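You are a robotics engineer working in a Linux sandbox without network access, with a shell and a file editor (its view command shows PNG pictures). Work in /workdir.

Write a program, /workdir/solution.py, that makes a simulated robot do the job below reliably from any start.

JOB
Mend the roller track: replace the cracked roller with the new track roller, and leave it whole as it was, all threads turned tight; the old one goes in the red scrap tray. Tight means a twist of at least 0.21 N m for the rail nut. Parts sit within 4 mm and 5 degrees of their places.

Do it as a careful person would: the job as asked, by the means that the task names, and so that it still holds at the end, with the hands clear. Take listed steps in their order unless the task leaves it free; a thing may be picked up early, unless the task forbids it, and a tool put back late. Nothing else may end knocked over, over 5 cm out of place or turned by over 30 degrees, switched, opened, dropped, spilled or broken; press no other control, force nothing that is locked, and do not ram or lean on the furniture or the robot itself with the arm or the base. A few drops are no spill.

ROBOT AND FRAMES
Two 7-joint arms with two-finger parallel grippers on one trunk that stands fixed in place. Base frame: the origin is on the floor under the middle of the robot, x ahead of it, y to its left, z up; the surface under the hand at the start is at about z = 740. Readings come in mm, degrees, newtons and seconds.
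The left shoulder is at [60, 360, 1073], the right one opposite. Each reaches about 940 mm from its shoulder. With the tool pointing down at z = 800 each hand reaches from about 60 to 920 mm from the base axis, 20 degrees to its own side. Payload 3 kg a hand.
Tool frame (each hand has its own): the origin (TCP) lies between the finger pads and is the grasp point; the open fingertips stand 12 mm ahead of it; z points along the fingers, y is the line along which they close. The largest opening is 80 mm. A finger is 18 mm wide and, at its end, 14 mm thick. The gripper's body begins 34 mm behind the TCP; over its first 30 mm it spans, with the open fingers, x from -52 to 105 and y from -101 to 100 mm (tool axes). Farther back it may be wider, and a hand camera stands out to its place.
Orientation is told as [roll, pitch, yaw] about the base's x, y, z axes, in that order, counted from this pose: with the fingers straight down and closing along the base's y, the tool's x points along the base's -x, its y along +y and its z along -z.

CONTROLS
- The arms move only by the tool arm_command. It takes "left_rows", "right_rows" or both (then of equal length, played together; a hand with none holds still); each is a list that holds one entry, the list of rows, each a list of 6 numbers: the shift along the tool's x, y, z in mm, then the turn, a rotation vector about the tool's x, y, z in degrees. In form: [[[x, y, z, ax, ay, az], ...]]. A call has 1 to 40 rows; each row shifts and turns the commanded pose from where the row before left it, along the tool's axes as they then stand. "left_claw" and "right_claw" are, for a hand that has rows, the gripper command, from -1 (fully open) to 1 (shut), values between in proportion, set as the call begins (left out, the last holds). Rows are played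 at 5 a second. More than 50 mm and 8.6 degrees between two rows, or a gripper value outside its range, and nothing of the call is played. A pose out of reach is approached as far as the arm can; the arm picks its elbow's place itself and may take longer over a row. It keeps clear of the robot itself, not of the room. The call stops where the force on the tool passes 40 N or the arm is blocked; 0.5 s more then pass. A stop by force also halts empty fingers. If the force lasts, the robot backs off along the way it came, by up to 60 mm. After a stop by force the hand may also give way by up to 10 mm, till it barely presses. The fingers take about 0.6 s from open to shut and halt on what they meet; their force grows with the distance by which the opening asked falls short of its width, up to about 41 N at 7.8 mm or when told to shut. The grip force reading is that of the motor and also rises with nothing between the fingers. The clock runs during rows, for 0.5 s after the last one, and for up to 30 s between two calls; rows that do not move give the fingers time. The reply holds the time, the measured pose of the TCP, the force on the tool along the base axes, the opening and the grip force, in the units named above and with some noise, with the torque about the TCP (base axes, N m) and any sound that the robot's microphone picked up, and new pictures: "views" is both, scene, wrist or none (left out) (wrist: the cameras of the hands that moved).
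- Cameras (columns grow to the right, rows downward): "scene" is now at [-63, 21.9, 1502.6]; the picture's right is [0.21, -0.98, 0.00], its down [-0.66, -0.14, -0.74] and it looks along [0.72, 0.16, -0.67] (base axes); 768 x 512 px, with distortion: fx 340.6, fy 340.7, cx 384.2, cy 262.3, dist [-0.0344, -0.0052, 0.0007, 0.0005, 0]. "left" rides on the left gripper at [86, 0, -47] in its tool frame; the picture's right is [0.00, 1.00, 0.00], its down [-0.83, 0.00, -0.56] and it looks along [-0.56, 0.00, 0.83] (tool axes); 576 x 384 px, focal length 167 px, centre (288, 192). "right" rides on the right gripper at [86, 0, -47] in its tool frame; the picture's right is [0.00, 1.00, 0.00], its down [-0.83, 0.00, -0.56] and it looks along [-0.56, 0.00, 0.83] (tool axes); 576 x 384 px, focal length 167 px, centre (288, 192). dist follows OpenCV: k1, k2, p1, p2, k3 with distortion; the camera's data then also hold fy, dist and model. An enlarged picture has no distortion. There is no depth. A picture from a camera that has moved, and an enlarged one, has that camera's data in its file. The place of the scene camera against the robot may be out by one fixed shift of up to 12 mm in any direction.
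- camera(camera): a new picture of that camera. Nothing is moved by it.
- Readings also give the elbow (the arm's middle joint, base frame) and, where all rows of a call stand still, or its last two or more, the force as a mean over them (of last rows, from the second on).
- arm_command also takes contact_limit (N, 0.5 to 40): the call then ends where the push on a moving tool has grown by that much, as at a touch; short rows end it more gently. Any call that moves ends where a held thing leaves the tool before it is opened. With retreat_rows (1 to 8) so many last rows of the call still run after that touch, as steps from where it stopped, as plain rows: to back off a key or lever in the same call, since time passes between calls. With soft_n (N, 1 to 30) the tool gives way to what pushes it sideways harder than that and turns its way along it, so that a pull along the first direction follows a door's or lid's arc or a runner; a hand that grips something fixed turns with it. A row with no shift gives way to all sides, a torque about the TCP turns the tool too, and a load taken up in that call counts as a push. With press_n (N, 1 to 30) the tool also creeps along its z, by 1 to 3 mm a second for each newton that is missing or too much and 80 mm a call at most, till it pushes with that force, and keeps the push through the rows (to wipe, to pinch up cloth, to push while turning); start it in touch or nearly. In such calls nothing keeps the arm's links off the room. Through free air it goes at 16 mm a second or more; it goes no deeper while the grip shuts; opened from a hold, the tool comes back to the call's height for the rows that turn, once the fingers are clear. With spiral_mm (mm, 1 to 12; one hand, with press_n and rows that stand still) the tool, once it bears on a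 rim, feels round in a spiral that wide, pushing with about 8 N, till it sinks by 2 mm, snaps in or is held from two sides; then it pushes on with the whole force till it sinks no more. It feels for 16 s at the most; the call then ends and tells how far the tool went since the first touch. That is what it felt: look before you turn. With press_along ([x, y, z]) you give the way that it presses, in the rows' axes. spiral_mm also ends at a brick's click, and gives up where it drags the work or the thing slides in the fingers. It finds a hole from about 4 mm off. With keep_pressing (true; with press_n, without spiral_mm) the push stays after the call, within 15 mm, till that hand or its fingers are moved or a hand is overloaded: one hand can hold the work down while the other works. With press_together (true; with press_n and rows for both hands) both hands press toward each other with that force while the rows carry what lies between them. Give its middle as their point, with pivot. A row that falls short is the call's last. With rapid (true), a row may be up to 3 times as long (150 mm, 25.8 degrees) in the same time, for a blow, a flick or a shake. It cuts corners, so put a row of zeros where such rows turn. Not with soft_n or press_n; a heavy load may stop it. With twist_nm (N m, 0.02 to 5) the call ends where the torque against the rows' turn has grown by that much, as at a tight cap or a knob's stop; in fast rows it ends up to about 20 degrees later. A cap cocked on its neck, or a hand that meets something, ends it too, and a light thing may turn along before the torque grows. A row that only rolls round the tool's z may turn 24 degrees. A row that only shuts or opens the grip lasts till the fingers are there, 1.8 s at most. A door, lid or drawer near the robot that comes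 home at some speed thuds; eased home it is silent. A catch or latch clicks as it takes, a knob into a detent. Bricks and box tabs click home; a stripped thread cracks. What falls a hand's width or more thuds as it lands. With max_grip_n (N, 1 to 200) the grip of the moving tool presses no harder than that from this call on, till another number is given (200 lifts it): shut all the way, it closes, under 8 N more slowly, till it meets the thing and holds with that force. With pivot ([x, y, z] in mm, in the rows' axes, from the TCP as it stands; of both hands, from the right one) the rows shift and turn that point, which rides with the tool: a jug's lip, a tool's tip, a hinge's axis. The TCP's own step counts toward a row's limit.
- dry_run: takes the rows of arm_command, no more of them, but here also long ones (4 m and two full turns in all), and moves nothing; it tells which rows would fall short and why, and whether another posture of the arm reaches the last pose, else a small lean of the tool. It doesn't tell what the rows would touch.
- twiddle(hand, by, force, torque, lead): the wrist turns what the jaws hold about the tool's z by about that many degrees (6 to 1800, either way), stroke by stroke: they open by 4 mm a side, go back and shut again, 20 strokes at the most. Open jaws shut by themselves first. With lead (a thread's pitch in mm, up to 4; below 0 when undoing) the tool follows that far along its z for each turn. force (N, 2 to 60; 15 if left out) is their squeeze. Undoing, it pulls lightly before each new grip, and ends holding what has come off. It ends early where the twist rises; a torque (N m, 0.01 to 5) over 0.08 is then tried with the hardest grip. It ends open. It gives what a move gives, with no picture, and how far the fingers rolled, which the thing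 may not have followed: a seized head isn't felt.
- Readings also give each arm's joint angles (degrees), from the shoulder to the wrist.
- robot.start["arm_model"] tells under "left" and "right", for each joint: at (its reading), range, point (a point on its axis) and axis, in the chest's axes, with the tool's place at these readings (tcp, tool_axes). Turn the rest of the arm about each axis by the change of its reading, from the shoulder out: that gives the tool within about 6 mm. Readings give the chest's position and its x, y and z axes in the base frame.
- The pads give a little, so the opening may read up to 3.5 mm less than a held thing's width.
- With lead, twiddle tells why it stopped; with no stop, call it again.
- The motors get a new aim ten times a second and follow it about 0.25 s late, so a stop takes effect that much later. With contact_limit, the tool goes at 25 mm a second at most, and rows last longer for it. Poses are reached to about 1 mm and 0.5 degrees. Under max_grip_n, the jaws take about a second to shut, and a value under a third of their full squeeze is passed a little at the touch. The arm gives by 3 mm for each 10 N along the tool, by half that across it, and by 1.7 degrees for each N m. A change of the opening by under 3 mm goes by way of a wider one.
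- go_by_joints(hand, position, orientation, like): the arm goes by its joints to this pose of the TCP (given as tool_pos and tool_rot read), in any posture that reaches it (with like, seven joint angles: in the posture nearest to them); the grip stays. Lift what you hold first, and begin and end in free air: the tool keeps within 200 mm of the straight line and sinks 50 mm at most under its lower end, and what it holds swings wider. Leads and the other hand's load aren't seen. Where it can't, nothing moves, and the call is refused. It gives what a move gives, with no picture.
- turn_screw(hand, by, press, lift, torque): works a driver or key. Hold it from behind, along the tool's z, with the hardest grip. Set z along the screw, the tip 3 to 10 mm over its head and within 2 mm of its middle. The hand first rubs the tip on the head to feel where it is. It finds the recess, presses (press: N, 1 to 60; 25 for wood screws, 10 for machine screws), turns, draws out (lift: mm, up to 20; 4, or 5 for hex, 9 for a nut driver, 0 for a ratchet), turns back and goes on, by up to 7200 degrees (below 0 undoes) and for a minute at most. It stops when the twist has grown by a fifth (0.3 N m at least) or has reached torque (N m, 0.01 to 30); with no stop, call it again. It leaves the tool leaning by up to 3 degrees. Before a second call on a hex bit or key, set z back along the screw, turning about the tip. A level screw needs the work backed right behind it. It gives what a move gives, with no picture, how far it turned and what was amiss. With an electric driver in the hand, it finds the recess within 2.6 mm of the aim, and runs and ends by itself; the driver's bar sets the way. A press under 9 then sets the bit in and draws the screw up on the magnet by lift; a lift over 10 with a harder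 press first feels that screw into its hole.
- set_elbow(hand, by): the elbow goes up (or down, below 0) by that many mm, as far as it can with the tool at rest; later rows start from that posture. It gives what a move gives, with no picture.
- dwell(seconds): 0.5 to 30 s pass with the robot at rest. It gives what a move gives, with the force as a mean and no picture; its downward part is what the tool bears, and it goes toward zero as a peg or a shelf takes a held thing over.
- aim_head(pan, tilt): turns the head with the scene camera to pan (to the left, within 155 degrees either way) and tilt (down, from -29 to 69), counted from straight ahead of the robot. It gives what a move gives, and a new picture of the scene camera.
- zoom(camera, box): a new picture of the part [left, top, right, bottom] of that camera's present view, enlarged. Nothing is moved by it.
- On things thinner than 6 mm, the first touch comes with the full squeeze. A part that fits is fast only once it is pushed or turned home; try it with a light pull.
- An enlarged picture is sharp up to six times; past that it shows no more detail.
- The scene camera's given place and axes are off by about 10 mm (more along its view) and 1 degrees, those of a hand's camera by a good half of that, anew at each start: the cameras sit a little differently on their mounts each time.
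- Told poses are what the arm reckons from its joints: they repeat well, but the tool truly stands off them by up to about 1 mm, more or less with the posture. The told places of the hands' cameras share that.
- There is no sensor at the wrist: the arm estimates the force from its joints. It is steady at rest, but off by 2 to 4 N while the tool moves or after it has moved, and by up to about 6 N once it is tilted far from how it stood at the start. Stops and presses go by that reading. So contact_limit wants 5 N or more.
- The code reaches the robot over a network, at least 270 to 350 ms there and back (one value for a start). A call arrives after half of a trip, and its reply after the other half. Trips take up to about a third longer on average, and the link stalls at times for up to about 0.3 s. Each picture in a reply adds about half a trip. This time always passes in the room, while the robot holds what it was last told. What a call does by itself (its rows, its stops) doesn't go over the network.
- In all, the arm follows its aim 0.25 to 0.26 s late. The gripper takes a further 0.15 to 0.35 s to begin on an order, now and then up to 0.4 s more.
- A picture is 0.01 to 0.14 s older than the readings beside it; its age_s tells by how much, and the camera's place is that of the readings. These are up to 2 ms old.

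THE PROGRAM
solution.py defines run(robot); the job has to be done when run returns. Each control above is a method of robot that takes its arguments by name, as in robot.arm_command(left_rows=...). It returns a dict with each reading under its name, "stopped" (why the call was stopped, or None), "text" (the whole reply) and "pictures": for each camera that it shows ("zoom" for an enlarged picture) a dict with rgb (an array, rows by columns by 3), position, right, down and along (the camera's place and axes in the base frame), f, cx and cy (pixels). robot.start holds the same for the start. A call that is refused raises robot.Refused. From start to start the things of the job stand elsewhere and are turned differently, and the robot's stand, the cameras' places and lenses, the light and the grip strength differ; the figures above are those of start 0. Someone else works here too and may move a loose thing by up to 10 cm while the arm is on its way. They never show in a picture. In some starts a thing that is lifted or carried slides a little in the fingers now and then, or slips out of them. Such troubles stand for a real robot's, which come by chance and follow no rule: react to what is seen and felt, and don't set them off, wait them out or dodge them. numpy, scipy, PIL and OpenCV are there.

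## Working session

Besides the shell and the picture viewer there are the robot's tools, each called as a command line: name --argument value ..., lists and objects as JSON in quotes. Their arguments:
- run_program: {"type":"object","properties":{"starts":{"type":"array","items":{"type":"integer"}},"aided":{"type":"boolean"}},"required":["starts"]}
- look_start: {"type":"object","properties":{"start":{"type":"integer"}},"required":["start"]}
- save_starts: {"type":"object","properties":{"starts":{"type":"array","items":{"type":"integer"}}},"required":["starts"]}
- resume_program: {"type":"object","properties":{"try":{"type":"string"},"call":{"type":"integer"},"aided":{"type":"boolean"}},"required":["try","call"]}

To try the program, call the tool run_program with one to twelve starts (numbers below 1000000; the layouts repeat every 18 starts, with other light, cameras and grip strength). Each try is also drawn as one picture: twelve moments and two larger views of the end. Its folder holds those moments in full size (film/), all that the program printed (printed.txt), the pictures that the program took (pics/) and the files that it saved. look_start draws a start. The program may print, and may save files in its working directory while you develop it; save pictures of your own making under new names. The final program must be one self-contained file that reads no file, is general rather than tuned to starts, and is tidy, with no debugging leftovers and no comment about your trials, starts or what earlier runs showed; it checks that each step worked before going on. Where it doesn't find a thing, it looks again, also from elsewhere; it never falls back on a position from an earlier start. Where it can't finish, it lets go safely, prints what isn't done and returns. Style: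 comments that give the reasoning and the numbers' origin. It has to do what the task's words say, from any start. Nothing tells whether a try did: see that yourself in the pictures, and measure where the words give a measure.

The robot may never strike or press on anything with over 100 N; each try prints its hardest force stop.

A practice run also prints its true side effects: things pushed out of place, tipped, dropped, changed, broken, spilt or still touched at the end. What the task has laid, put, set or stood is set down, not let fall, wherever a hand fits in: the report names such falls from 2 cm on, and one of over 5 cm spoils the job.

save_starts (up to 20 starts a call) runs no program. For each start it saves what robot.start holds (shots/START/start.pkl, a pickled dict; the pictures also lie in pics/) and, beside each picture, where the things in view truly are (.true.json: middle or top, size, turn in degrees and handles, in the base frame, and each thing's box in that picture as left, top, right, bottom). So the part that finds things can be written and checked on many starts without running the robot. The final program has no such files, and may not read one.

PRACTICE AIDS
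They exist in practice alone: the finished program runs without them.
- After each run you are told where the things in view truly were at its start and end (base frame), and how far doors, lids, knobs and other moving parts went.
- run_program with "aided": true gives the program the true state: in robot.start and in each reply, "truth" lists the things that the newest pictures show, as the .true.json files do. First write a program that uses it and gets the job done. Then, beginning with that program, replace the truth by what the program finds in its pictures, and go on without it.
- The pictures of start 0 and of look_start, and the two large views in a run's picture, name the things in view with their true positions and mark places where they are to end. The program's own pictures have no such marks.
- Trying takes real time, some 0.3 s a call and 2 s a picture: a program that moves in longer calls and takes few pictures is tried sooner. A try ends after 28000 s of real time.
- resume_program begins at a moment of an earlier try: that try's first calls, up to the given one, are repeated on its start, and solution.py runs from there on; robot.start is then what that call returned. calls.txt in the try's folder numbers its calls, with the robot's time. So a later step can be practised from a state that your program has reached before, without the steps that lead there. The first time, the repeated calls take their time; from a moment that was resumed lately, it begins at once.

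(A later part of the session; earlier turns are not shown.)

```bash
cd /workdir && cat src/30_vision.py src/40_search.py
```

```text
# --------------------------------------------------------------------------------------------
# Seeing: the outline of a part's model is fitted to the colour edges in one or more pictures.
# --------------------------------------------------------------------------------------------

def hue_saturation_value(rgb):
    hsv = cv2.cvtColor(np.float32(rgb).reshape(-1, 1, 3), cv2.COLOR_RGB2HSV).reshape(rgb.shape)
    return hsv[..., 0], hsv[..., 1], hsv[..., 2]


# Each gives 0..1. The limits lie midway to the nearest other colour on the bench, and are
# soft, since brightness and colour cast differ between cameras.
def orange(rgb):
    hue, saturation, value = hue_saturation_value(rgb)
    return ramp(hue, 5, 10) * ramp(hue, 38, 30) * ramp(saturation, 0.55, 0.72) * ramp(value, 35, 60)


def red(rgb):
    hue, saturation, value = hue_saturation_value(rgb)
    return ramp(abs(wrap(hue + 4)), 18, 12) * ramp(saturation, 0.35, 0.55) * ramp(value, 20, 35)


def blue(rgb):
    hue, saturation, value = hue_saturation_value(rgb)
    return ramp(hue, 203, 213) * ramp(hue, 275, 255) * ramp(saturation, 0.25, 0.42) * ramp(value, 18, 30)


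def green(rgb):
    hue, saturation, _ = hue_saturation_value(rgb)
    return ramp(hue, 70, 100) * ramp(hue, 216, 208) * ramp(saturation, 0.04, 0.12)


def table_top(rgb):
    hue, saturation, _ = hue_saturation_value(rgb)
    return ramp(hue, 135, 155) * ramp(hue, 212, 202) * ramp(saturation, 0.08, 0.14)


def brown(rgb):
    hue, saturation, _ = hue_saturation_value(rgb)
    return ramp(hue, 10, 20) * ramp(hue, 75, 55) * ramp(saturation, 0.14, 0.22) * ramp(saturation, 0.72, 0.55)


def grey(rgb):
    _, saturation, value = hue_saturation_value(rgb)
    return ramp(saturation, 0.22, 0.14) * (1 - 0.7 * green(rgb)) * ramp(value, 25, 45)


def circle(radius, corners):
    angles = np.arange(corners) * 2 * np.pi / corners
    return np.c_[radius * np.cos(angles), radius * np.sin(angles)]


def rounded_rectangle(length, width, radius):
    outline = []
    for quarter, (sx, sy) in enumerate([(1, 1), (-1, 1), (-1, -1), (1, -1)]):
        angles = np.radians(90 * quarter + np.linspace(0, 90, 4))
        outline += list(zip(sx * (length / 2 - radius) + radius * np.cos(angles),
                            sy * (width / 2 - radius) + radius * np.sin(angles)))
    return np.array(outline)


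class Prism:
    """An outline drawn out along z, kept as sample points on the edges between its faces.

    A camera sees an edge as part of the outline where just one of its two faces is turned
    toward it. Bores and uncoloured ends border on a face that never counts as seen."""

    def __init__(self, outline, bottom, top, spacing, colour, bores=(), ends=True, taper=0, frame=np.eye(4)):
        self.colour, self.ends = colour, ends
        count = len(outline)
        lid, base, unseen = count, count + 1, count + 2
        low = np.c_[outline - taper * np.sign(outline), np.full(count, bottom)]
        high = np.c_[outline, np.full(count, top)]
        normals = np.r_[np.cross(np.roll(low, -1, 0) - low, high - low), [UP * ends, -UP * ends, 0 * UP]]
        anchors = np.r_[low, [high[0], low[0], low[0]]]
        edges = []
        for i in range(count):
            j = (i + 1) % count
            edges += [(high[i], high[j], lid, i), (low[i], low[j], i, base), (low[j], high[j], i, j)]
        for x, radius in bores:
            ring = circle(radius, 20) + (x, 0)
            for a, b in zip(ring, np.roll(ring, -1, 0)):
                edges += [(np.r_[a, top], np.r_[b, top], unseen, lid),
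                          (np.r_[a, bottom], np.r_[b, bottom], base, unseen)]
        samples = []
        for a, b, left, right in edges:
            pieces = int(np.ceil(np.linalg.norm(b - a) / spacing))
            samples += [(a + (b - a) * (k + 0.5) / pieces, (b - a) / pieces, left, right)
                        for k in range(pieces)]
        points, tangents, self.left, self.right = map(np.array, zip(*samples))
        self.points, self.anchors = apply(frame, points), apply(frame, anchors)
        self.tangents, self.normals = tangents @ frame[:3, :3].T, normals @ frame[:3, :3].T
        self.half = abs(self.points).max(0)
        self.dark_beyond = np.maximum(self.left, self.right) >= (unseen if ends else lid)

    def outline(self, eye):
        """Points, tangents (part on their left) and dark-beyond flags as seen from eye."""
        facing = np.einsum("ij,ij->i", eye - self.anchors, self.normals) > 0
        sense = facing[self.left].astype(int) - facing[self.right]
        shown = sense != 0
        return self.points[shown], self.tangents[shown] * sense[shown, None], self.dark_beyond[shown]


NUT = Prism(circle(NUT_RADIUS - 0.7 * abs(np.sin(np.arange(48) * np.pi / 4)), 48),
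            NUT_COLLAR - NUT_HEIGHT / 2, NUT_HEIGHT / 2, 1.3, blue, bores=[(0, 6.3)])
RAIL = Prism(rounded_rectangle(RAIL_LENGTH, RAIL_WIDTH, 4), -RAIL_HEIGHT / 2, RAIL_HEIGHT / 2, 3, orange,
             bores=[(-DOWEL_X, 3.5), (0, 4.5), (DOWEL_X, 3.5)])
ROLLER, CRACKED_ROLLER = [Prism(circle(ROLLER_RADIUS, 48), -TUBE_LENGTH / 2, TUBE_LENGTH / 2, 4, colour,
                                ends=False, frame=pose(pitch=90)) for colour in (grey, brown)]
TRAY = Prism(rounded_rectangle(TRAY_LENGTH, TRAY_WIDTH, 10), -TRAY_HEIGHT / 2, TRAY_HEIGHT / 2, 5, red,
             taper=2)
TRACK = [(shape, pose(y=y, z=FRAME_HEIGHT + z)) for y in (STUD_Y, -STUD_Y)
         for shape, z in ((RAIL, RAIL_HEIGHT / 2), (NUT, RAIL_HEIGHT + NUT_HEIGHT / 2))]


class View:
    """An undistorted picture and where it was taken from."""

    def __init__(self, picture, mount, gains=1.0, screens=()):
        self.rgb = cv2.GaussianBlur(np.float32(picture["rgb"] * gains), (0, 0), 0.6)
        self.told = np.eye(4)
        axes = np.c_[picture["right"], picture["down"], picture["along"]]
        self.told[:3, :3] = Rotation.from_matrix(axes).as_matrix()
        self.told[:3, 3] = picture["position"]
        self.f = picture["f"]
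        self.centre = np.array([picture["cx"], picture["cy"]]) - 0.5
        self.size = np.array(self.rgb.shape[1::-1])
        self.screens = screens          # (pose, boxes) of all that may block the sight
        self.remount(mount)

    def remount(self, mount):
        """mount: where the camera truly sits, in the frame of its told place."""
        self.pose = self.told @ mount
        self.eye = self.pose[:3, 3]

    def project(self, points):
        local = (np.asarray(points) - self.eye) @ self.pose[:3, :3]
        return self.centre + self.f * local[..., :2] / np.maximum(local[..., 2:], 1e-3)

    def on_plane(self, pixels, z):
        pixels = np.atleast_2d(pixels)
        rays = np.c_[(pixels - self.centre) / self.f, np.ones(len(pixels))] @ self.pose[:3, :3].T
        return self.eye + rays * (z - self.eye[2]) / np.minimum(rays[:, 2:], -1e-3)

    def shows(self, points):
        """Whether the points lie in the picture and not behind a screen."""
        pixels = self.project(points)
        shown = ((pixels > 3) & (pixels < self.size - 4)).all(-1)
        shown &= np.linalg.norm(points - self.eye, axis=-1) > 36        # nothing nearer is pictured
        for frame, boxes in self.screens:
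            eye = apply(inverse(frame), self.eye)
            rays = apply(inverse(frame), points) - eye + 1e-9
            for low, high in boxes:
                if not ((low - 12 < eye) & (eye < high + 12)).all():    # not the camera's own housing
                    a, b = (low - eye) / rays, (high - eye) / rays
                    enter, leave = np.minimum(a, b).max(-1), np.maximum(a, b).min(-1)
                    shown &= ~((enter < leave) & (enter < 1) & (leave > 0))
        return shown

    def sample(self, pixels, image=None):
        """The picture (or an image of its size) at an n x m array of pixels."""
        pixels = np.float32(np.clip(pixels, -1, self.size))
        return cv2.remap(self.rgb if image is None else image, pixels, None, cv2.INTER_LINEAR,
                         borderMode=cv2.BORDER_REPLICATE)

    def colours(self, shape, T):
        """The colours along the core of a shape at T, as far as it is in sight."""
        core = apply(T, shape.half * grid(np.linspace(-0.7, 0.7, 15), (-0.5, 0, 0.5), [0.3]))
        return self.sample(self.project(core)[None])[0, self.shows(core)]


class Scan:
    """The edge strength along short lines across the expected outline of a shape."""

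    STEP = 0.5          # px between samples on a line
    FLANK = 5           # samples to either side at which the two colours of an edge are read

    def __init__(self, view, shape, T, reach):
        local, tangents, dark_beyond = shape.outline(apply(inverse(T), view.eye))
        shown = view.shows(apply(T, local))
        self.view, self.local, self.points = view, local[shown], apply(T, local[shown])
        self.pixels = view.project(self.points)
        along = (view.project(apply(T, self.local + 0.01 * tangents[shown])) - self.pixels) / 0.01
        length = np.linalg.norm(along, axis=1) + 1e-9
        self.normals = np.c_[-along[:, 1], along[:, 0]] / length[:, None]
        self.weights = np.minimum(length / 2, 2.0)      # samples close together in the picture tell the same
        self.crosswise = abs(tangents[shown, 0]) < 0.9 * np.linalg.norm(tangents[shown], axis=1)
        half = int(reach / self.STEP)
        self.offsets = np.arange(-half, half + 1) * self.STEP
        self.strength = np.zeros((len(self.points), len(self.offsets)))
        if len(self.points):
            self.strength = self.measure(shape, half, dark_beyond[shown, None])

    def measure(self, shape, half, dark_beyond):
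        flank = self.FLANK
        line = np.arange(-half - flank, half + flank + 1) * self.STEP
        colours = self.view.sample(self.pixels[:, None] + line[:, None] * self.normals[:, None])
        inner, outer = colours[:, :-2 * flank], colours[:, 2 * flank:]
        slope = np.linalg.norm(colours[:, 2:] - colours[:, :-2], axis=2)[:, flank - 1:1 - flank]
        darker = ramp(outer.max(2) / (inner.max(2) + 1), 0.95, 0.75)
        # A glossy flank mirrors its surroundings, so a strong edge counts even where the colour fades.
        fitting = 0.4 + 0.6 * shape.colour(inner)
        if shape.ends:
            fitting *= np.maximum((1 - shape.colour(outer)) * np.where(dark_beyond, shape.colour(inner), 1),
                                  dark_beyond * darker)
        else:
            fitting *= (1 - 0.6 * green(inner)) * (1 - orange(inner)) * np.where(dark_beyond, 0.3 + 0.7 * darker, 1)
        self.slope = slope
        return slope * fitting

    def jacobian(self, origin):
        """How far each line's edge moves (px) for each unit of a nudge about origin."""
        steps = [np.broadcast_to(axis, self.points.shape) for axis in np.eye(3)]
        steps += [np.radians(np.cross(axis, self.points - origin)) for axis in np.eye(3)]
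        return np.stack([((self.view.project(self.points + 0.01 * step) - self.pixels) * self.normals).sum(1)
                         for step in steps], 1) / 0.01

    def edges(self):
        """The offset of the strongest edge on each line, and its weight (0 if there is none)."""
        rows = np.arange(len(self.points))
        if not len(rows):
            return np.zeros(0), np.zeros(0)
        slope = self.slope
        crest = (slope[:, 1:-1] >= slope[:, :-2]) & (slope[:, 1:-1] > slope[:, 2:])
        strength = self.strength[:, 1:-1] * crest
        best = strength.argmax(1)
        before, peak, after = [slope[rows, best + k] for k in range(3)]
        shift = np.clip(0.5 * (after - before) / np.maximum(2 * peak - before - after, 1e-6), -1, 1)
        return self.offsets[best + 1] + shift * self.STEP, self.weights * ramp(strength[rows, best], 3, 8)


def scan_all(parts, views, T, reach):
    return [Scan(view, shape, T @ place, reach) for view in views for shape, place in parts]


def fit(parts, views, start, freedom):
    """Fit a rigid group of (shape, place in the group) to the views.

    The columns of freedom are the nudges by which the start may be off. Returns the pose and
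    the share of its outline that lies on an edge."""
    T, total = start, np.zeros(freedom.shape[1])
    random = np.random.default_rng(0)

    def slopes(scans):
        return np.concatenate([scan.jacobian(T[:3, 3]) for scan in scans]) @ freedom

    # First the outline is moved as a whole, so that single stray edges can't mislead it.
    for share in (1.0, 0.35):
        J = slopes(scan_all(parts, views, T, 1))
        if len(J) < 12:
            return start, 0.0
        reach = np.clip(2 * share * np.percentile(np.linalg.norm(J, axis=1), 80), 4, 70)
        scans = scan_all(parts, views, T, reach)
        merit = np.concatenate([scan.weights[:, None] * scan.strength ** 2 / (scan.strength ** 2 + 100)
                                for scan in scans])
        best, spread = np.zeros(len(total)), share
        for blur in np.geomspace(max(reach / 8, 1.0), 1.0, 7):
            smooth = ndimage.gaussian_filter1d(merit, blur / Scan.STEP, axis=1, mode="constant")
            smooth[:, [0, -1]] = 0
            trials = np.r_[[best], best + spread * random.standard_normal((300, len(best)))]
            columns = np.clip(np.rint(trials @ J.T / Scan.STEP).astype(int) + merit.shape[1] // 2,
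                              0, merit.shape[1] - 1)
            score = smooth[np.arange(len(J)), columns].sum(1)
            best = trials[np.argmax(score * (1 - 0.01 * ((total + trials) ** 2).sum(1)))]
            spread *= 0.6
        T, total = nudged(T, freedom @ best), total + best

    # Then least squares on the nearest edges, with less and less say for the outliers.
    for reach, tolerance in ((5, 2.0), (4, 1.2), (3, 0.8), (2.5, 0.6)):
        scans = scan_all(parts, views, T, reach)
        offsets, weights = map(np.concatenate, zip(*[scan.edges() for scan in scans]))
        J, step = slopes(scans), np.zeros(len(total))
        for _ in range(4):
            say = weights / (1 + ((offsets - J @ step) / tolerance) ** 2)
            step = np.linalg.solve(J.T @ (J * say[:, None]) + np.eye(len(step)), J.T @ (say * offsets) - total)
        T, total = nudged(T, freedom @ step), total + step
    found = weights * (abs(offsets - J @ step) < 1.2)
    expected = np.concatenate([scan.weights for scan in scans])
    crosswise = np.concatenate([scan.crosswise for scan in scans])
    # Only the few edges that run across a bar tell its place along itself, so they get half the say.
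    return T, np.mean([found[these].sum() / max(expected[these].sum(), 12) for these in (crosswise, ...)])


def leeway(x=0, y=0, z=0, roll=0, pitch=0, yaw=0, axes=np.eye(4)):
    """A freedom for fit: so many mm and degrees along and about the axes of a pose."""
    sizes = np.array([x, y, z, roll, pitch, yaw], float)
    return (np.kron(np.eye(2), axes[:3, :3]) * sizes)[:, sizes > 0]


def calibrate(sightings, parts, track, mount_error, part_freedom):
    """Find how a camera truly sits on its mount, from views of the track.

    sightings: (view, pose of the track as fitted in that view alone). Every part may move by
    part_freedom from its place on the track. Returns the mount and the parts' poses."""
    count = part_freedom.shape[1]
    mount_scale = np.repeat(mount_error, 3)

    def unpack(x):
        steps = x[6:].reshape(len(parts), count)
        return (nudged(np.eye(4), x[:6] * mount_scale),
                [nudged(track @ place, part_freedom @ step) for (_, place), step in zip(parts, steps)])

    def residuals(x, matches):
        mount, poses = unpack(x)
        for view, _ in sightings:
            view.remount(mount)
        return np.concatenate([0.3 * x] + [
            np.sqrt(weights) * (((scan.view.project(apply(poses[i], scan.local)) - scan.pixels)
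                                 * scan.normals).sum(1) - offsets) for i, scan, offsets, weights in matches])

    x = np.zeros(6 + count * len(parts))
    expected = [[seen @ place for _, place in parts] for _, seen in sightings]
    for loss in ("soft_l1", "cauchy", "cauchy"):
        scans = [(i, Scan(view, shape, poses[i], 3)) for (view, _), poses in zip(sightings, expected)
                 for i, (shape, _) in enumerate(parts)]
        matches = [(i, scan, *scan.edges()) for i, scan in scans]
        x = least_squares(residuals, x, args=(matches,), loss=loss, f_scale=0.6, max_nfev=40).x
        residuals(x, matches)
        expected = [unpack(x)[1]] * len(sightings)
    return unpack(x)
def colour_map(view, shape, z):
    """How far each pixel has the shape's colour; 0.3, for undecided, where height z is hidden."""
    pixels = grid(np.arange(1, view.size[1], 3), np.arange(1, view.size[0], 3))[:, ::-1]
    in_sight = np.uint8(view.shows(view.on_plane(pixels, z))).reshape((view.size[1] + 1) // 3, -1)
    in_sight = cv2.erode(cv2.resize(in_sight, view.size.tolist()), np.ones((3, 3)))
    return np.float32(np.where(in_sight, shape.colour(cv2.GaussianBlur(view.rgb, (0, 0), 1)), 0.3))


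def coverage(view, patch, shape, centres, axes):
    """For the shape at each centre: the colour within it, less that beside it and past its ends."""
    across = np.cross(axes[:, 0], view.eye - centres)
    across /= np.linalg.norm(across, axis=1, keepdims=True)
    breadth = abs(across @ axes @ shape.anchors.T).max(1, keepdims=True)

    def colour(along, aside):
        points = np.stack([centres + a * axes[:, 0] + sign * aside * across for a in along for sign in (-1, 1)], 1)
        return view.sample(view.project(points), patch).mean(1)

    stations, end = shape.half[0] * np.linspace(-0.85, 0.85, 7), shape.half[0] + shape.half[2]
    return colour(stations, 0.6 * breadth) - 0.7 * colour(stations[::2], breadth + 6) - 0.3 * colour((-end, end), 0)


def guesses(views, shape, lies, near, radius):
    """The poses within radius of near at which the shape covers a patch of its colour, best first.

    Each of lies is a pose of the shape but for its place on the table and its heading."""
    patches = [(view, colour_map(view, shape, max(lie[2, 3] for lie in lies))) for view in views]
    span = np.arange(-radius, radius + 1, 6.0)
    yaws = np.arange(-90, 90, np.degrees(9 / shape.half[0]))
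    table = np.zeros((0, 6))        # score, centre, heading, lie
    for index, lie in enumerate(lies):
        centres = grid(near[0] + span, near[1] + span, [lie[2, 3]]).reshape(len(span), -1, 3)
        centres = centres[np.mean([view.sample(view.project(centres), patch) for view, patch in patches], 0) > 0.5]
        centres = centres[::len(centres) * len(lies) // 30000 + 1]
        if len(centres):
            scores = np.mean([[coverage(view, patch, shape, centres, (pose(yaw=yaw) @ lie)[:3, :3]) for yaw in yaws]
                              for view, patch in patches], 0)
            table = np.r_[table, np.c_[scores.max(0), centres, yaws[scores.argmax(0)], [index] * len(centres)]]
    while len(table := table[table[:, 0] > 0.2]):
        _, x, y, _, yaw, index = table[table[:, 0].argmax()]
        T = pose(x, y, yaw=yaw) @ lies[int(index)]
        yield T
        table[(abs(apply(inverse(T), table[:, 1:4])) < shape.half + 6).all(1), 0] = 0


def match(shape, views, start, freedom):
    """Fit one shape. A poor fit may have caught a wrong edge, and is begun again a little aside.
    Its support counts only as far as the shape's colour fills the outline."""
    T, support = start, 0.0
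    asides = [size * freedom[:, i] for size, i in grid((1, -1, 2, -2, 3, -3), (0, 1, 2)) if i == 0 or abs(size) == 3]
    for step in (np.zeros(6), *asides):
        if support < 0.8:
            found = fit([(shape, np.eye(4))], views, nudged(start, step), freedom)
            T, support = found if found[1] > support + 0.03 else (T, support)
    colours = np.concatenate([view.colours(shape, T) for view in views])
    return T, support * ramp(shape.colour(colours).mean(), 0.2, 0.5) if len(colours) > 8 else 0.0


def find_track(view, near, radius):
    """The pose of the whole track as this view shows it, and the support for it."""
    rail_places = [place for shape, place in TRACK if shape is RAIL]
    rails = islice(guesses([view], RAIL, [pose(z=TABLE_Z + rail_places[0][2, 3])], near, radius + STUD_Y), 3)
    starts = [rail @ inverse(place) for rail in rails for place in rail_places]
    # The leeway covers a camera that is not yet corrected: 20 mm and 1 degree.
    fits = [fit(TRACK, [view], start, leeway(12, 12, 12, 0.7, 0.7, 2))
            for start in starts if abs(start[:2, 3] - near).max() < radius]
    return max(fits, key=lambda found: found[1], default=(None, 0.0))


def roller_places(track):
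    return [track @ pose(x=x, z=ROLLER_Z, yaw=-90) for x in ROLLER_X]


def roller_colours(view, track):
    """The colour of each of the track's rollers, scaled to a mean of 1."""
    colours = np.array([np.median(view.colours(ROLLER, place), 0) for place in roller_places(track)])
    return colours / colours.mean(1, keepdims=True)
```

```bash
cd /workdir && cat src/50_robot.py src/60_bench.py
```

```text
# --------------------------------------------------------------------------------------------
# The robot. A hand's frame lies at its TCP with z away from the fingertips and its camera
# toward -x, so that its pose reads just as tool_pos and tool_rot do.
# --------------------------------------------------------------------------------------------

class Setback(Exception):
    """A step went wrong in a way that a new attempt may mend."""


class Failure(Exception):
    """The job can't be finished."""


TOOL = np.diag([-1.0, 1.0, -1.0, 1.0])      # the tool's frame in the hand's
STILL = [0.0] * 6
WRIST_LOW, WRIST_HIGH = -209.0, 119.0       # range of the last joint, from the arm's model
NEAREST, REACH = 330.0, 800.0               # from under the shoulder, with the fingers down near the table
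PITCH_LOW, PITCH_HIGH = -20.0, 58.0         # near the table, till the camera or the wrist would touch it
HANDS_APART = 76.0  # where both hold one rail; a gripper's body is 52 thick
TOUCH = 7.0         # N; a moving arm's force reading is off by up to 4
HARDEST = 200.0     # the grip limit that lifts all limits
PLAY = 12.0         # by which open fingers are wider than a part; no more fits between the track's rollers


def gripper_boxes(opening):
    """The hand as boxes (low corner, high corner): body, camera, wrist and the slanting fingers."""
    boxes = [((-26, -101, 34), (26, 101, 100)), ((-105, -25, 34), (-26, 25, 80)),
             ((-52, -52, 70), (52, 52, 150)), ((-90, -90, 150), (90, 90, 260))]
    for bottom, top, thickness in ((-12, 0, 15), (0, 12, 22), (12, 34, 45)):
        inner, outer = opening / 2, opening / 2 + thickness
        boxes += [((-9, inner, bottom), (9, outer, top)), ((-9, -outer, bottom), (9, -inner, top))]
    return np.array(boxes, float)


def gripper_points(opening):
    return np.concatenate([box_points(low, high, 7 if low[2] < 70 else 20) for low, high in gripper_boxes(opening)])


class Camera:
    """A camera, with what has been learnt about its true place and its colour cast."""

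    def __init__(self, rig, name, carrier=lambda: np.eye(4)):
        self.rig, self.name, self.carrier = rig, name, carrier
        self.mount, self.gains = np.eye(4), np.ones(3)
        self.take_place(rig.readings)

    def take_place(self, reply):
        self.whole = View(reply["pictures"][self.name], np.eye(4))
        self.seat = inverse(self.carrier()) @ self.whole.told

    def look(self, points=None, screens=()):
        """A new view, enlarged round the points. Zooming also takes the distortion out."""
        size = self.whole.size
        middle, scale = size / 2, 1.0
        if points is not None:
            self.whole.remount(inverse(self.whole.told) @ self.carrier() @ self.seat @ self.mount)
            pixels = np.clip(self.whole.project(points), 0, size)
            scale = max(*np.ptp(pixels, axis=0) / size, 1 / 5)
            middle = np.clip((pixels.min(0) + pixels.max(0)) / 2, scale * size / 2, size - scale * size / 2)
        box = np.rint(np.r_[middle - scale * size / 2, middle + scale * size / 2]).astype(int).tolist()
        picture = self.rig.call("zoom", camera=self.name, box=box)["pictures"]["zoom"]
        grippers = [(arm.pose(), gripper_boxes(arm.width())) for arm in self.rig.arms]
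        return View(picture, self.mount, self.gains, [*grippers, *screens])


class Arm:
    def __init__(self, rig, name):
        self.rig, self.name = rig, name
        self.side = 1 if name == "left" else -1
        self.shoulder = np.array([60.0, 360.0 * self.side])
        self.aside = pose(330, 590 * self.side, 1080)       # out of the scene camera's view of the table
        self.aim = self.pose()                              # the commanded pose, from which rows count
        self.load, self.held = None, None                   # the part in the fingers and its pose in them
        self.span = None                                    # the opening at which it was gripped
        self.camera = Camera(rig, name, self.pose)

    def read(self, reading):
        return self.rig.readings[f"{self.name}_{reading}"]

    def pose(self):
        return pose(*self.read("tool_pos"), *self.read("tool_rot"))

    def width(self):
        return self.read("width")

    def stretch(self, T):
        return np.linalg.norm(T[:2, 3] - self.shoulder)

    def within_reach(self, T):
        """T, drawn toward or away from the shoulder to where the arm moves with ease."""
        stretch = self.stretch(T)
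        return pose(*(T[:2, 3] - self.shoulder) * (np.clip(stretch, NEAREST, REACH - 60) / stretch - 1)) @ T

    def bearing(self, T):
        return np.degrees(np.arctan2(*(T[:2, 3] - self.shoulder)[::-1]))

    def winding(self, T):
        """The last joint's angle at this pose, to about 13 degrees (the elbow's place has a say)."""
        middle = (WRIST_LOW + WRIST_HIGH) / 2
        return middle + wrap(self.side * (heading(T) - self.bearing(T)) - middle)

    def wound(self, T, winding):
        """The pose at T's place, fingers down, with the last joint at about this angle."""
        return pose(*T[:3, 3], yaw=self.bearing(T) + self.side * winding)

    def can_turn_to(self, T):
        return WRIST_LOW + 20 < self.winding(T) < WRIST_HIGH - 20

    def way(self, start, goal, step):
        """Poses from start to goal, a row apart, turning the way round that the wrist allows."""
        a, b = [np.r_[T[:3, 3], Rotation.from_matrix(T[:3, :3]).as_euler("xyz", degrees=True)[:2],
                      self.bearing(T) + self.side * self.winding(T)] for T in (start, goal)]
        count = max(np.linalg.norm((b - a)[:3]) / step, abs(b - a)[3:].sum() / 8, 1)
        return [pose(*at) for at in np.linspace(a, b, int(np.ceil(count - 1e-6)) + 1)]

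    def command(self, control, **arguments):
        """Call a control that moves this arm, and see that the load is still there."""
        reply = self.rig.call(control, **arguments)
        self.aim = self.pose()
        if self.load:
            self.load.pose = self.aim @ self.held
            if self.width() < self.span - 7:
                part, self.load = self.load, None
                part.lost = True
                raise Setback(f"the {part.name} has left the fingers")
        return reply

    def play(self, rows, opening=None, **options):
        """Play rows; returns why they were stopped, or None."""
        if opening is not None:
            options[f"{self.name}_claw"] = float(np.clip(1 - opening / 40, -1, 1))
        for first in range(0, len(rows), 40):
            batch, meant = np.array(rows[first:first + 40], float), self.aim @ TOOL
            for row in batch:
                meant = meant @ nudged(np.eye(4), row)
            reply = self.command("arm_command", **{f"{self.name}_rows": [batch.tolist()]}, **options)
            if reply["stopped"]:
                return reply["stopped"]
            # After plain rows the robot keeps its commanded pose, which the tool misses a little.
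            miss = difference(meant @ TOOL, self.aim)
            if "press_n" not in options and abs(miss).max() < 3:
                self.aim = nudged(meant @ TOOL, 0.25 * miss)
        return None

    def move(self, *goals, step=40.0, **options):
        """Go straight from goal to goal; returns why the move was stopped, or None."""
        for _ in range(3):
            path = [self.aim]
            for goal in goals:
                path += self.way(path[-1], goal, step)[1:]
            rows = [difference(np.eye(4), TOOL @ inverse(a) @ b @ TOOL) for a, b in zip(path, path[1:])]
            stopped = self.play(rows, **options)
            if stopped or abs(difference(self.pose(), goals[-1])).max() < 3:
                return stopped
            nearest = np.argmin([np.linalg.norm(difference(self.pose(), goal)) for goal in goals])
            goals = goals[nearest:]
        raise Setback(f"the {self.name} arm falls short of its goal")

    def lower(self, goal):
        """Feel the way down to 4 mm past goal; returns how far above goal the hand ends.

        A stop takes 0.25 s and the arm gives 3 mm for 10 N, so 15 mm/s adds about 12 N to a touch."""
        self.move(raised(goal, -4), step=3, contact_limit=TOUCH)
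        return self.pose()[2, 3] - goal[2, 3]

    def stroke(self, sense, opening, pitch=0.0, lowest=0.0, **options):
        """Set the fingers, then roll the wrist clockwise (sense 1) or back to near the end of its
        range. The hand follows a thread of this pitch, but not below the height given as lowest.
        Returns the degrees asked for and the stop, if any."""
        end = WRIST_LOW + 20 if sense * self.side > 0 else WRIST_HIGH - 20
        by = self.side * (self.read("joint angles")[6] - end)
        sink = min(pitch * by / 360, self.aim[2, 3] - lowest)
        count = int(abs(by) / 24) + 1
        rows = [STILL] * 3 + [[0, 0, sink / count, 0, 0, by / count]] * count
        return abs(by), self.play(rows, opening, **options)

    def twists(self, count):
        """Roll clockwise in steps of 6 degrees; returns the torque against each."""
        torques = []
        for _ in range(count):
            self.play([[0, 0, 0, 0, 0, 6]])
            torques.append(self.read("wrist_torque")[2])
        return np.array(torques)

    def grip(self, part, width):
        """Close the fingers on a part that is so wide between them."""
        self.play([STILL] * 4, opening=0, max_grip_n=HARDEST)
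        self.span = self.width()
        if abs(self.span - width) > 4:      # the pads give by up to 3.5 mm
            self.play([STILL], width + PLAY)
            raise Setback(f"the fingers missed the {part.name}")
        self.note_hold(part, part.pose)

    def note_hold(self, part, T):
        """Take the part as held at about T. The pads square it up, and a bar's two ends are alike."""
        local = inverse(self.pose()) @ T
        pitch = np.arctan2(local[0, 2], local[2, 2]) if part.shape is NUT else np.arctan(-local[2, 0] / local[0, 0])
        roll = 90 if self.span > 2 * part.half[1] + 9 else 0        # a rail on its side
        self.load, self.held = part, pose(local[0, 3], 0, local[2, 3], roll, np.degrees(pitch))
        part.pose = self.pose() @ self.held

    def holds_squarely(self):
        """Whether the load is held well enough to be fitted: upright, and not by its far end."""
        return angle_between(self.held[:3, 2], UP) < 10 and abs(self.held[0, 3]) < 0.6 * self.load.half[0]

    def let_go(self):
        """Open the fingers just clear of the load."""
        self.load = None
        self.play([STILL], self.span + PLAY)


class Rig:
    """The robot with its newest readings."""

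    def __init__(self, robot):
        self.robot, self.readings = robot, dict(robot.start)
        self.scene = Camera(self, "scene")
        self.left, self.right = self.arms = Arm(self, "left"), Arm(self, "right")

    def call(self, control, **arguments):
        try:
            reply = getattr(self.robot, control)(**arguments)
        except self.robot.Refused as refusal:
            raise Setback(f"{control} was refused: {refusal}") from refusal
        self.readings.update(reply)
        return reply


# --------------------------------------------------------------------------------------------
# The bench: what is where, and where there is room for a hand or a part.
# --------------------------------------------------------------------------------------------

class Part:
    """A loose thing, with its pose as last seen, its home on the track and its spot on the table."""

    # The size of its box, and how far above its middle the TCP holds it. The fingertips stand
    # 12 mm ahead of the TCP and have to clear what the part lies on, and the gripper's body has
    # to clear the stud that sticks out of a rail.
    KINDS = {NUT: ((2 * NUT_RADIUS, 2 * NUT_RADIUS, NUT_HEIGHT), 7.0),
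             RAIL: ((RAIL_LENGTH, RAIL_WIDTH, RAIL_HEIGHT), 11.0),
             ROLLER: ((AXLE_LENGTH, 2 * ROLLER_RADIUS, 2 * ROLLER_RADIUS), 1.0),
             CRACKED_ROLLER: ((AXLE_LENGTH, 2 * ROLLER_RADIUS, 2 * ROLLER_RADIUS), 1.0),
             TRAY: ((TRAY_LENGTH, TRAY_WIDTH, TRAY_HEIGHT), None)}

    def __init__(self, name, shape, home=None):
        self.name, self.shape = name, shape
        self.pose, self.home, self.spot = home, home, None
        self.lost = False       # whether it has left the fingers since it was last seen
        size, self.grip_height = self.KINDS[shape]
        self.half = np.array(size) / 2
        self.is_roller = shape in (ROLLER, CRACKED_ROLLER)
        # The share of its outline that a picture has to show. Other grey bars look much like a roller.
        self.proof = 0.7 if shape is ROLLER else 0.6
        x, y, z = self.half
        self.boxes = np.array([(-self.half, self.half)])
        if self.is_roller:      # the tube with its caps, rounded in three steps, and the axle
            halves = np.array([(100, y, 13), (100, 21.5, 20), (100, 15, z), (x, 4, 4)])
            self.boxes = np.stack([-halves, halves], 1)
        elif shape is TRAY:     # four walls
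            self.boxes = np.array([((-x, -y, -z), (x, 4 - y, z)), ((-x, y - 4, -z), (x, y, z)),
                                   ((-x, -y, -z), (4 - x, y, z)), ((x - 4, -y, -z), (x, y, z))])
        self.points = np.concatenate([box_points(*box, 8) for box in self.boxes])

    def corners(self, T, margin=0.0):
        return apply(T, (self.half + margin) * grid((-1, 1), (-1, 1), (-1, 1)))

    def tilt(self):
        return angle_between(self.pose[:3, 2], UP)

    def is_fallen_rail(self):
        return self.shape is RAIL and self.tilt() > 45

    def width(self):
        return RAIL_HEIGHT if self.is_fallen_rail() else 2 * self.half[1]

    def opening(self):
        return self.width() + PLAY

    def lying(self, T):
        """T, raised or lowered till the part touches the table."""
        return raised(T, TABLE_Z - self.corners(T)[:, 2].min())

    def lies(self):
        """The ways in which it can lie on the table, as poses but for place and heading."""
        rolls = {NUT: (0, 90, -90, 180), RAIL: (0, 90)}.get(self.shape, [0])
        return [self.lying(pose(roll=roll)) for roll in rolls]

    def attitudes(self, T):
        """Poses at T's place that look alike from afar, and the leeway that spans their gaps."""
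        if self.shape is NUT:
            turns = [(0, 0), (180, 0), *grid((45, 90, 135), range(0, 360, 45))]
            return [pose(*T[:3, 3], roll=roll, yaw=yaw) for roll, yaw in turns], leeway(4, 4, 4, 12, 12, 12)
        rolls = (0, 90) if self.shape is RAIL else [0]
        level = pose(*T[:3, 3], pitch=angle_between(T[:3, 0], UP) - 90, yaw=heading(T))
        return [level @ pose(roll=roll) for roll in rolls], leeway(10, 5, 6, 10 * (self.shape is RAIL), 3, 2, axes=level)

    def leeway(self, T):
        """How far off a guess may be. Heights and tilts are all but fixed by what things lie on."""
        if self.shape is NUT:
            return np.c_[leeway(4, 4, 2), leeway(yaw=12, axes=T)]
        level = pose(yaw=heading(T))
        return leeway(10, 5, yaw=2, axes=level) if self.shape is TRAY else leeway(6, 4, 2, 0, 0.7, 2, axes=level)

    def hold_leeway(self, hand):
        """The same in the fingers, where it can only slide and turn between the pads."""
        slide, spin = (3, 12) if self.shape is NUT else (10, 0)
        return np.c_[leeway(x=slide, z=4, pitch=3, axes=hand), leeway(y=0.5, roll=0.3, yaw=0.3, axes=hand),
                     leeway(yaw=spin, axes=self.pose)]

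    def seen_at(self, T):
        """Take a measured pose, without its noise in height and tilt if it is all but flat on the table."""
        flats = [pose(*T[:2, 3], yaw=heading(T)) @ lie for lie in self.lies()]
        self.pose = next((flat for flat in flats if abs(difference(flat, T)).max() < 3), T)
        self.lost = False

    def is_home(self, proud=2.5):
        """Whether it was last seen at its home, or up to so many mm straight above it.

        One end of a roller that misses its pocket lifts its middle by 4.5 mm."""
        offset = self.pose[:3, 3] - self.home[:3, 3]
        askew = abs(wrap(angle_between(self.pose[:3, 0], self.home[:3, 0]), 180))
        return (np.linalg.norm(offset[:2]) < 4 and abs(offset[2]) < proud
                and (self.shape is NUT or askew < 3) and (self.is_roller or self.tilt() < 12))

    def grips(self):
        """The poses in which a hand could hold it as it lies, each with what speaks against it."""
        T = self.pose
        if self.shape is NUT:
            # A fallen nut is best taken with the camera lowered on the side of its top, since
            # the hand can pitch much farther the other way to stand it up.
            lobes = at_height(T @ pose(z=NUT_COLLAR / 2), T[2, 3])[:3, 3]
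            behind = np.degrees(np.arctan2(-T[1, 2], -T[0, 2]))
            yaws = [(0, behind), (60, behind + 180)] if 20 < self.tilt() < 160 else grid([0], range(0, 360, 15))
            for cost, yaw in yaws:
                for pitch, lift in grid((PITCH_LOW, 0) if self.tilt() > 20 else [0], (0, 3)):
                    yield cost + pitch + 5 * lift, pose(*lobes, 0, pitch, yaw) @ pose(z=self.grip_height + lift)
            return
        middle, height = 0, self.grip_height
        if self.is_fallen_rail():       # half of it is left to the other hand, which will stand it up
            T = max((T @ pose(yaw=turn) @ pose(roll=-90) for turn in (0, 180)), key=lambda F: F[2, 2])
            middle, height = -HANDS_APART / 2, 3
        # A round roller can be gripped with the hand leaning away from what is beside it, and a
        # flat-sided rail by its upper edge.
        leans, lifts = ((0, -7, 7, -14, 14), (0, 5)) if self.is_roller else ([0], (0, 4, 8, 11))
        for turn, shift, lean, lift in grid((0, 180), self.half[0] * np.linspace(-0.72, 0.72, 19), leans, lifts):
            yield (abs(shift - middle) + abs(lean) + 5 * lift + turn / 5 * (self.shape is RAIL),
                   T @ pose(yaw=turn) @ pose(shift, roll=lean) @ pose(z=height + lift + abs(lean) / 7))


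def fill_hull(image, pixels):
    cv2.fillConvexPoly(image, cv2.convexHull(np.int32(np.rint(pixels))), 1)


class Bench:
    """Maps of the table, as arrays of square cells over all that the arms can reach."""

    CELL = 3.0
    XS, YS = np.arange(120, 1130, CELL), np.arange(-700, 1000, CELL)

    def __init__(self):
        self.places = grid(self.XS, self.YS, [TABLE_Z]).reshape(len(self.XS), len(self.YS), 3)
        self.ground = np.full(self.places.shape[:2], TABLE_Z)       # the top of all but the loose parts
        self.table = np.ones(self.ground.shape, np.uint8)           # 1 within the table's outline
        self.track, self.parts = None, []

    def cells(self, points):
        index = np.rint((np.asarray(points)[..., :2] - self.places[0, 0, :2]) / self.CELL).astype(int)
        return tuple(np.moveaxis(np.clip(index, 0, np.array(self.ground.shape) - 1), -1, 0))

    def stamp(self, relief, corners):
        """Raise the relief, under the hull of some points, to the highest of them."""
        covered = np.zeros(relief.shape, np.uint8)
        fill_hull(covered, np.c_[self.cells(corners)[::-1]])
        np.maximum(relief, covered * corners[:, 2].max(), out=relief)

    def chart(self, view):
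        """Enter the track's frame, and whatever else the scene view shows that isn't bare table."""
        smooth = cv2.GaussianBlur(view.rgb, (0, 0), 1.2)
        value, bare = smooth.max(2), table_top(smooth) > 0.5
        # The floor has the table's hue, but is as dark as the shadows on the table.
        light = bare * value / np.percentile(value[bare], 80)
        patches = ndimage.label(ndimage.binary_opening(light > 0.65, iterations=3))[0]
        outline = np.zeros(bare.shape, np.uint8)
        fill_hull(outline, np.argwhere(patches == np.bincount(patches[patches > 0]).argmax())[:, ::-1])
        self.table = view.sample(view.project(self.places), outline)
        bare = outline * (light > 0.4)
        # What the known things hide counts as bare.
        for low, high in FRAME:
            fill_hull(bare, view.project(apply(self.track, box_corners(low - 4, high + 4))))
        for part in self.parts:
            fill_hull(bare, view.project(part.corners(part.pose, 4)))
        other = np.float32(ndimage.binary_opening(bare == 0, iterations=2))
        # A thing is tall, like the leaflet's board, if it hides the table right up to 180 mm above
        # its foot. The rest is taken as low, which also keeps parts off the table's edges.
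        hidden = [view.sample(view.project(self.places + z * UP), other) > 0.5 for z in range(0, 181, 10)]
        self.ground = TABLE_Z + np.where(np.all(hidden, 0), 280, hidden[0] * REST_HEIGHT)
        for box in FRAME:
            self.stamp(self.ground, apply(self.track, box_corners(*box)))

    def screens(self, part):
        """All that is known to stand on the table but one part, as screens for a view."""
        return [(self.track, FRAME)] + [(other.pose, other.boxes) for other in self.parts if other is not part]

    def relief(self, without, margin):
        """The top of everything but one part, each thing widened by margin."""
        relief = self.ground.copy()
        for part in self.parts:
            if part is not without:
                for box in part.boxes:
                    self.stamp(relief, apply(part.pose, box_corners(*box)))
        cells = 2 * round(margin / self.CELL) + 1
        return cv2.dilate(relief, cv2.getStructuringElement(cv2.MORPH_ELLIPSE, (cells, cells)))

    def headroom(self, relief, T, points):
        """How far points that ride with T could sink before one of them meets the relief."""
        points = apply(T, points)
        return (points[:, 2] - relief[self.cells(points)]).min()

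    def free_spot(self, part, arms, held=None):
        """A pose near its home at which the first of the arms can lay the part on bare table.

        Room is wanted all round, in case it falls over, rolls or is moved there."""
        held = pose(z=-part.grip_height) if held is None else held
        slant = np.degrees(np.arctan2(-held[2, 0], held[0, 0]))
        lie = part.lying(pose(pitch=np.clip(20 - wrap(slant + 20), PITCH_LOW, PITCH_HIGH)) @ placed(held, np.eye(4)))
        relief = self.relief(part, 0)
        for other in self.parts:
            for T in (other.pose, other.spot):
                if other is not part and T is not None:
                    self.stamp(relief, other.corners(T))
        # The distances to anything, to what is too tall for the gripper's body, and to the table's edge.
        room, elbow_room, inland = [ndimage.distance_transform_edt(free) * self.CELL
                                    for free in (relief <= TABLE_Z, relief <= TABLE_Z + 55, self.table)]
        centres = self.places[::3, ::3].reshape(-1, 3)
        stretch = np.array([np.linalg.norm(centres[:, :2] - arm.shoulder, axis=1) for arm in arms])
        ease = np.minimum(stretch.min(0) - NEAREST, REACH - 30 - stretch.max(0))
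        costs = (np.linalg.norm(centres - part.home[:3, 3], axis=1) + 2 * np.maximum(70 - ease, 0)
                 + 2 * np.maximum(130 - inland[self.cells(centres)], 0)
                 + 2 * np.maximum((90 if part.shape is NUT else 130) - elbow_room[self.cells(centres)], 0))
        centres, costs = centres[ease > 0], costs[ease > 0]
        plan = np.r_[box_points(-part.half * (1, 1, 0), part.half * (1, 1, 0), 15),
                     grid([0], np.array([-1, 1]) * (part.opening() / 2 + 12), [0])]
        options = []
        for yaw in range(0, 360, 30):
            gap = room[self.cells(centres[:, None] + apply(pose(yaw=yaw), plan))].min(1)
            turn = abs(wrap(yaw - heading(part.home))) * (0.1 if part.shape is NUT else 0.5)
            cost = costs + turn + 5 * np.maximum(50 - gap, 0)
            options += [(c, *centre[:2], yaw) for c, centre in zip(cost[gap > 15], centres[gap > 15])]
        relief, points = ndimage.maximum_filter(relief, 7), gripper_points(part.opening())
        for _, x, y, yaw in sorted(options):
            spot = pose(x, y, yaw=yaw) @ lie
            hand = spot @ inverse(held)
            if arms[0].can_turn_to(hand) and self.headroom(relief, hand, points) >= min(
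                    2, apply(hand, points)[:, 2].min() - TABLE_Z):
                return spot
        raise Failure(f"there is no room on the table for the {part.name}")

    def grasp(self, part, arm):
        """The best pose of the hand round a part. The maps err on the safe side, so where they
        leave no room, the pose that comes nearest to fitting is tried by feel."""
        if part.is_home() and part.shape is not NUT:
            return raised(placed(part.home, part.pose), part.grip_height)
        relief, points = self.relief(part, 4), gripper_points(part.opening())
        options = [(cost + abs(arm.winding(T) + 45) / 20 + 100 * max(1.5 - self.headroom(relief, T, points), 0), T)
                   for cost, T in part.grips() if arm.can_turn_to(T)]
        return min(options, key=lambda option: option[0])[1]
```

```bash
cd /workdir && cat src/70_handling.py
```

```text
# --------------------------------------------------------------------------------------------
# Handling: finding, gripping, carrying and setting down any of the parts.
# --------------------------------------------------------------------------------------------

class Handler:
    def __init__(self, robot):
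        self.rig, self.bench = Rig(robot), Bench()

    def route(self, arm, goal, opening):
        """Poses that lead over all that is in the way to goal, or to just above what stands there.

        A load goes straight up first, and gets more clearance, as it may slide in the fingers."""
        points, clearance = gripper_points(opening), 10
        if arm.load:
            points, clearance = np.r_[points, apply(arm.held, arm.load.points)], 22
        relief, start, routes = self.bench.relief(arm.load, 12), arm.aim, []
        # Close to something tall, the hand may have to shift before it turns, or to go round it.
        inward = pose(*(0.35 * (start[:2, 3] + goal[:2, 3]) + 0.3 * arm.shoulder))
        for turn_at in (None, start, goal, inward):
            corners = [start, goal] if turn_at is None else [start, placed(start, turn_at), placed(goal, turn_at), goal]
            path = [at_height(start, 0)]
            for corner in corners[1:]:
                path += arm.way(path[-1], at_height(corner, 0), 15)[1:]
            floor = np.array([clearance - self.bench.headroom(relief, T, points) for T in path])
            routes.append((floor.max() + len(path), path, floor))
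        _, path, floor = min(routes, key=lambda route: route[0])
        heights = ndimage.maximum_filter1d(floor, 3)
        ahead, behind = np.maximum.accumulate(heights[::-1])[::-1], np.maximum.accumulate(heights)
        slope = np.linspace(start[2, 3], goal[2, 3], len(path))
        heights = np.maximum(ahead if arm.load else np.minimum(ahead, behind), slope)
        return [at_height(T, z) for T, z in zip(path + [goal], [*heights, max(floor[-1], goal[2, 3])])]

    def travel(self, arm, goal, opening=None):
        goals = self.route(arm, goal, max(arm.width(), opening or 0))
        if arm.move(*goals, step=20 if arm.load else 40, opening=opening):
            raise Setback(f"the {arm.name} arm was stopped on its way")

    def make_way(self, arm):
        if abs(difference(arm.aim, arm.aside)).max() > 5:
            self.travel(arm, arm.aside)

    def candidates(self, part, views, near, radius):
        """The few poses at which whole views seem to show the part, best first. It takes more
        than one view to tell the height of a part that lies on or against other things."""
        bench, starts = self.bench, []
        relief = bench.relief(part, 0)
        propped = grid(range(0, 101, 10), range(-18, 19, 9)) if len(views) > 1 else [(0, 0)]
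        for lie in part.lies():
            lies = [placed(pose(pitch=pitch) @ lie, raised(lie, z)) for z, pitch in propped]
            starts += islice((T for T in guesses(views, part.shape, lies, near, radius)
                              if bench.table[bench.cells(T[:3, 3])] and bench.headroom(relief, T, part.points) < 20), 6)
        if len(views) > 1 and part.home is not None:
            starts.append(part.home)
        if len(views) > 1 and part.is_roller:       # grey on grey, between two of the track's rollers
            starts += [bench.track @ pose(x, 0, ROLLER_Z + 33, yaw=-90) for x in np.convolve(ROLLER_X, (0.5, 0.5), "valid")]
        found = [match(part.shape, views, T, part.attitudes(T)[1] if len(views) > 1 else 1.4 * part.leeway(T))
                 for T in starts]
        return [T for T, support in sorted(found, key=lambda fitted: -fitted[1])[:3] if support > 0.3]

    @staticmethod
    def accept(part, fits):
        """Take the best of some fits as the part's pose, if it is good enough."""
        T, support = max(fits, key=lambda fitted: fitted[1], default=(None, 0.0))
        if support > part.proof:
            part.seen_at(T)
        return support > part.proof

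    def confirm(self, part, camera, *poses):
        """Look closely for the part at each of the poses."""
        screens, margin = self.bench.screens(part), 2 * part.half[1]
        return self.accept(part, [match(part.shape, [camera.look(part.corners(T, margin), screens)], T, part.leeway(T))
                                  for T in poses])

    def overlook(self, part):
        """Where on the whole table the scene camera seems to show the part."""
        view = self.rig.scene.look(screens=self.bench.screens(part))
        return self.candidates(part, [view], self.bench.track[:2, 3], 650)

    def circle(self, part, arm, T, points=None):
        """Views of a place from three sides."""
        views = []
        for winding in sorted((-150, -45, 60), reverse=bool(arm.winding(arm.aim) > -45)):
            station = arm.within_reach(arm.wound(at_height(T, TABLE_Z + 230), winding) @ pose(-50))
            self.travel(arm, arm.wound(station, winding))
            views.append(arm.camera.look(points, self.bench.screens(part)))
        return views

    def leads(self, part, arm):
        """Where a missing part may be: by where it was, as seen from the head, and all over the table."""
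        if part.pose is not None:
            yield from self.candidates(part, self.circle(part, arm, part.pose), part.pose[:2, 3], 220)
            self.make_way(arm)
            yield from self.overlook(part)
        for x, y in ((450, 500), (700, 450), (700, 100), (450, 150), (500, -150)):
            near = (x, arm.side * y)
            yield from self.candidates(part, self.circle(part, arm, pose(*near)), near, 260)

    def search(self, part, arm):
        """Find a part that isn't where it was, however it lies now."""
        print(f"Looking for the {part.name}.")
        before = part.pose
        for lead in self.leads(part, arm):
            views = self.circle(part, arm, lead, part.corners(lead, 30))
            starts, freedom = part.attitudes(lead)
            if self.accept(part, [match(part.shape, views, T, freedom) for T in starts]):
                # A rail's top and underside look alike, but it falls over toward its top.
                if part.is_fallen_rail() and part.pose[:2, 2] @ difference(before, part.pose)[:2] < 0:
                    part.pose = part.pose @ pose(pitch=180)
                return
        raise Failure(f"the {part.name} is nowhere to be seen")

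    def locate(self, part, arm):
        """Find a part with the scene camera while the arms are aside, or else with this arm's camera."""
        if not self.confirm(part, self.rig.scene, *self.overlook(part)):
            self.search(part, arm)
            self.make_way(arm)

    def inspect(self, part, arm):
        """Bring the hand's camera over the part and measure where it lies now."""
        for _ in range(5):
            if part.lost:
                self.search(part, arm)
            if arm.stretch(part.pose) > REACH + 15:
                return
            before = part.pose
            self.travel(arm, raised(self.bench.grasp(part, arm), 60), part.opening())
            part.lost = not self.confirm(part, arm.camera, before)
            if not part.lost and np.linalg.norm(part.pose[:3, 3] - before[:3, 3]) < 10:
                return
        raise Setback(f"the {part.name} doesn't stay where it is seen")

    def reach_round(self, part, arm, grasp):
        """Bring the open fingers down round a part, by feel."""
        above = at_height(grasp, max(arm.aim[2, 3], grasp[2, 3]))
        arm.move(above, at_height(grasp, min(above[2, 3], grasp[2, 3] + 45)), step=15)
        if arm.move(grasp, step=4, contact_limit=TOUCH + 2) and arm.pose()[2, 3] > grasp[2, 3] + 3:
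            raise Setback(f"the fingers met something on their way to the {part.name}")

    def pick(self, part, arm):
        """Close the fingers on a part, wherever it is now. If it is too far, the other hand brings it."""
        self.inspect(part, arm)
        if arm.stretch(part.pose) > REACH + 15:
            other = self.rig.right if arm is self.rig.left else self.rig.left
            if other.stretch(part.pose) > REACH:
                raise Failure(f"the {part.name} lies out of reach")
            self.make_way(arm)
            self.pick(part, other)
            self.pass_on(other)
            self.inspect(part, arm)
        self.reach_round(part, arm, self.bench.grasp(part, arm))
        arm.grip(part, part.width())

    def fetch(self, part, arm):
        """Get a part into the fingers the right way up, by as many new grips as it takes."""
        for other in self.rig.arms:
            if other is not arm:
                self.pass_on(other)
        for _ in range(5):
            if not arm.load:
                self.pick(part, arm)
            if arm.holds_squarely():
                return
            if part.is_fallen_rail() and abs(arm.held[0, 3] - HANDS_APART / 2) < 20:
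                self.stand_up(part)
            else:
                self.park(arm)
        raise Setback(f"the {part.name} can't be gripped squarely")

    def stand_up(self, rail):
        """Stand up a rail that the left hand holds on its side. A hand can't roll by a quarter
        turn near the table, so both meet in the air, each leaning 45 degrees to its own side."""
        left, right = self.rig.arms
        meeting = pose(430, 0, TABLE_Z + 260)
        self.present(left, meeting @ pose(roll=90))
        left.move(meeting @ pose(roll=45) @ inverse(left.held))
        self.check_hold(left)
        grasp = rail.pose @ pose(HANDS_APART - left.held[0, 3], 0, rail.grip_height, yaw=180)
        self.travel(right, grasp @ pose(z=150), RAIL_WIDTH + 2 * PLAY)
        if right.move(grasp, step=5, contact_limit=2 * TOUCH):
            right.move(grasp @ pose(z=150))
            raise Setback(f"the right hand met something on its way to the {rail.name}")
        try:
            right.grip(rail, RAIL_WIDTH)
            left.let_go()
        finally:
            free = right if left.load else left
            free.move(free.aim @ pose(z=150), step=15)
        self.make_way(left)
        self.pass_on(right)

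    def check_hold(self, arm):
        """Measure how the load sits in the fingers."""
        part = arm.load
        arm.command("dwell", seconds=0.5)
        # A roller's ends are out of sight of the hand that holds it.
        cameras = [arm.camera, self.rig.scene] if part.is_roller else [arm.camera]
        views = [camera.look(part.corners(part.pose, 30), self.bench.screens(part)) for camera in cameras]
        T, support = match(part.shape, views, part.pose, part.hold_leeway(arm.pose()))
        if support > 0.3:
            arm.note_hold(part, T)

    def present(self, arm, goal):
        """Carry the load to above goal; returns the hand's pose that puts it at goal."""
        part, start = arm.load, arm.aim
        top = self.route(arm, goal @ inverse(arm.held), arm.width())[0]
        if top[2, 3] > start[2, 3] + 1 and arm.move(top, step=4, contact_limit=2 * TOUCH):
            arm.lower(start)
            self.release(arm)
            raise Setback(f"the {part.name} sticks")
        self.check_hold(arm)
        self.travel(arm, goal @ inverse(arm.held))
        self.check_hold(arm)
        seat = goal @ inverse(arm.held)
        arm.move(at_height(seat, arm.aim[2, 3]), step=8)
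        return seat

    @staticmethod
    def release(arm):
        arm.let_go()
        arm.move(raised(arm.aim, 45), step=12)

    def set_down(self, arm, seat):
        """Lower the load and let go, if it comes to rest with the hand at seat."""
        if arm.lower(seat) > 5 and arm.lower(seat) > 5:
            return False
        self.release(arm)
        return True

    def park(self, arm, *others):
        """Lay the load on the table, where the other arms given can reach it too."""
        part = arm.load
        part.spot = self.bench.free_spot(part, [arm, *others], arm.held)
        if not self.set_down(arm, self.present(arm, part.spot)):
            self.bench.stamp(self.bench.ground, part.corners(part.spot))
            raise Setback(f"something is in the way of the {part.name}")

    def pass_on(self, arm):
        """Leave the table, and the load if there is one, to the other arm."""
        if arm.load:
            self.park(arm, *self.rig.arms)
        self.make_way(arm)
```

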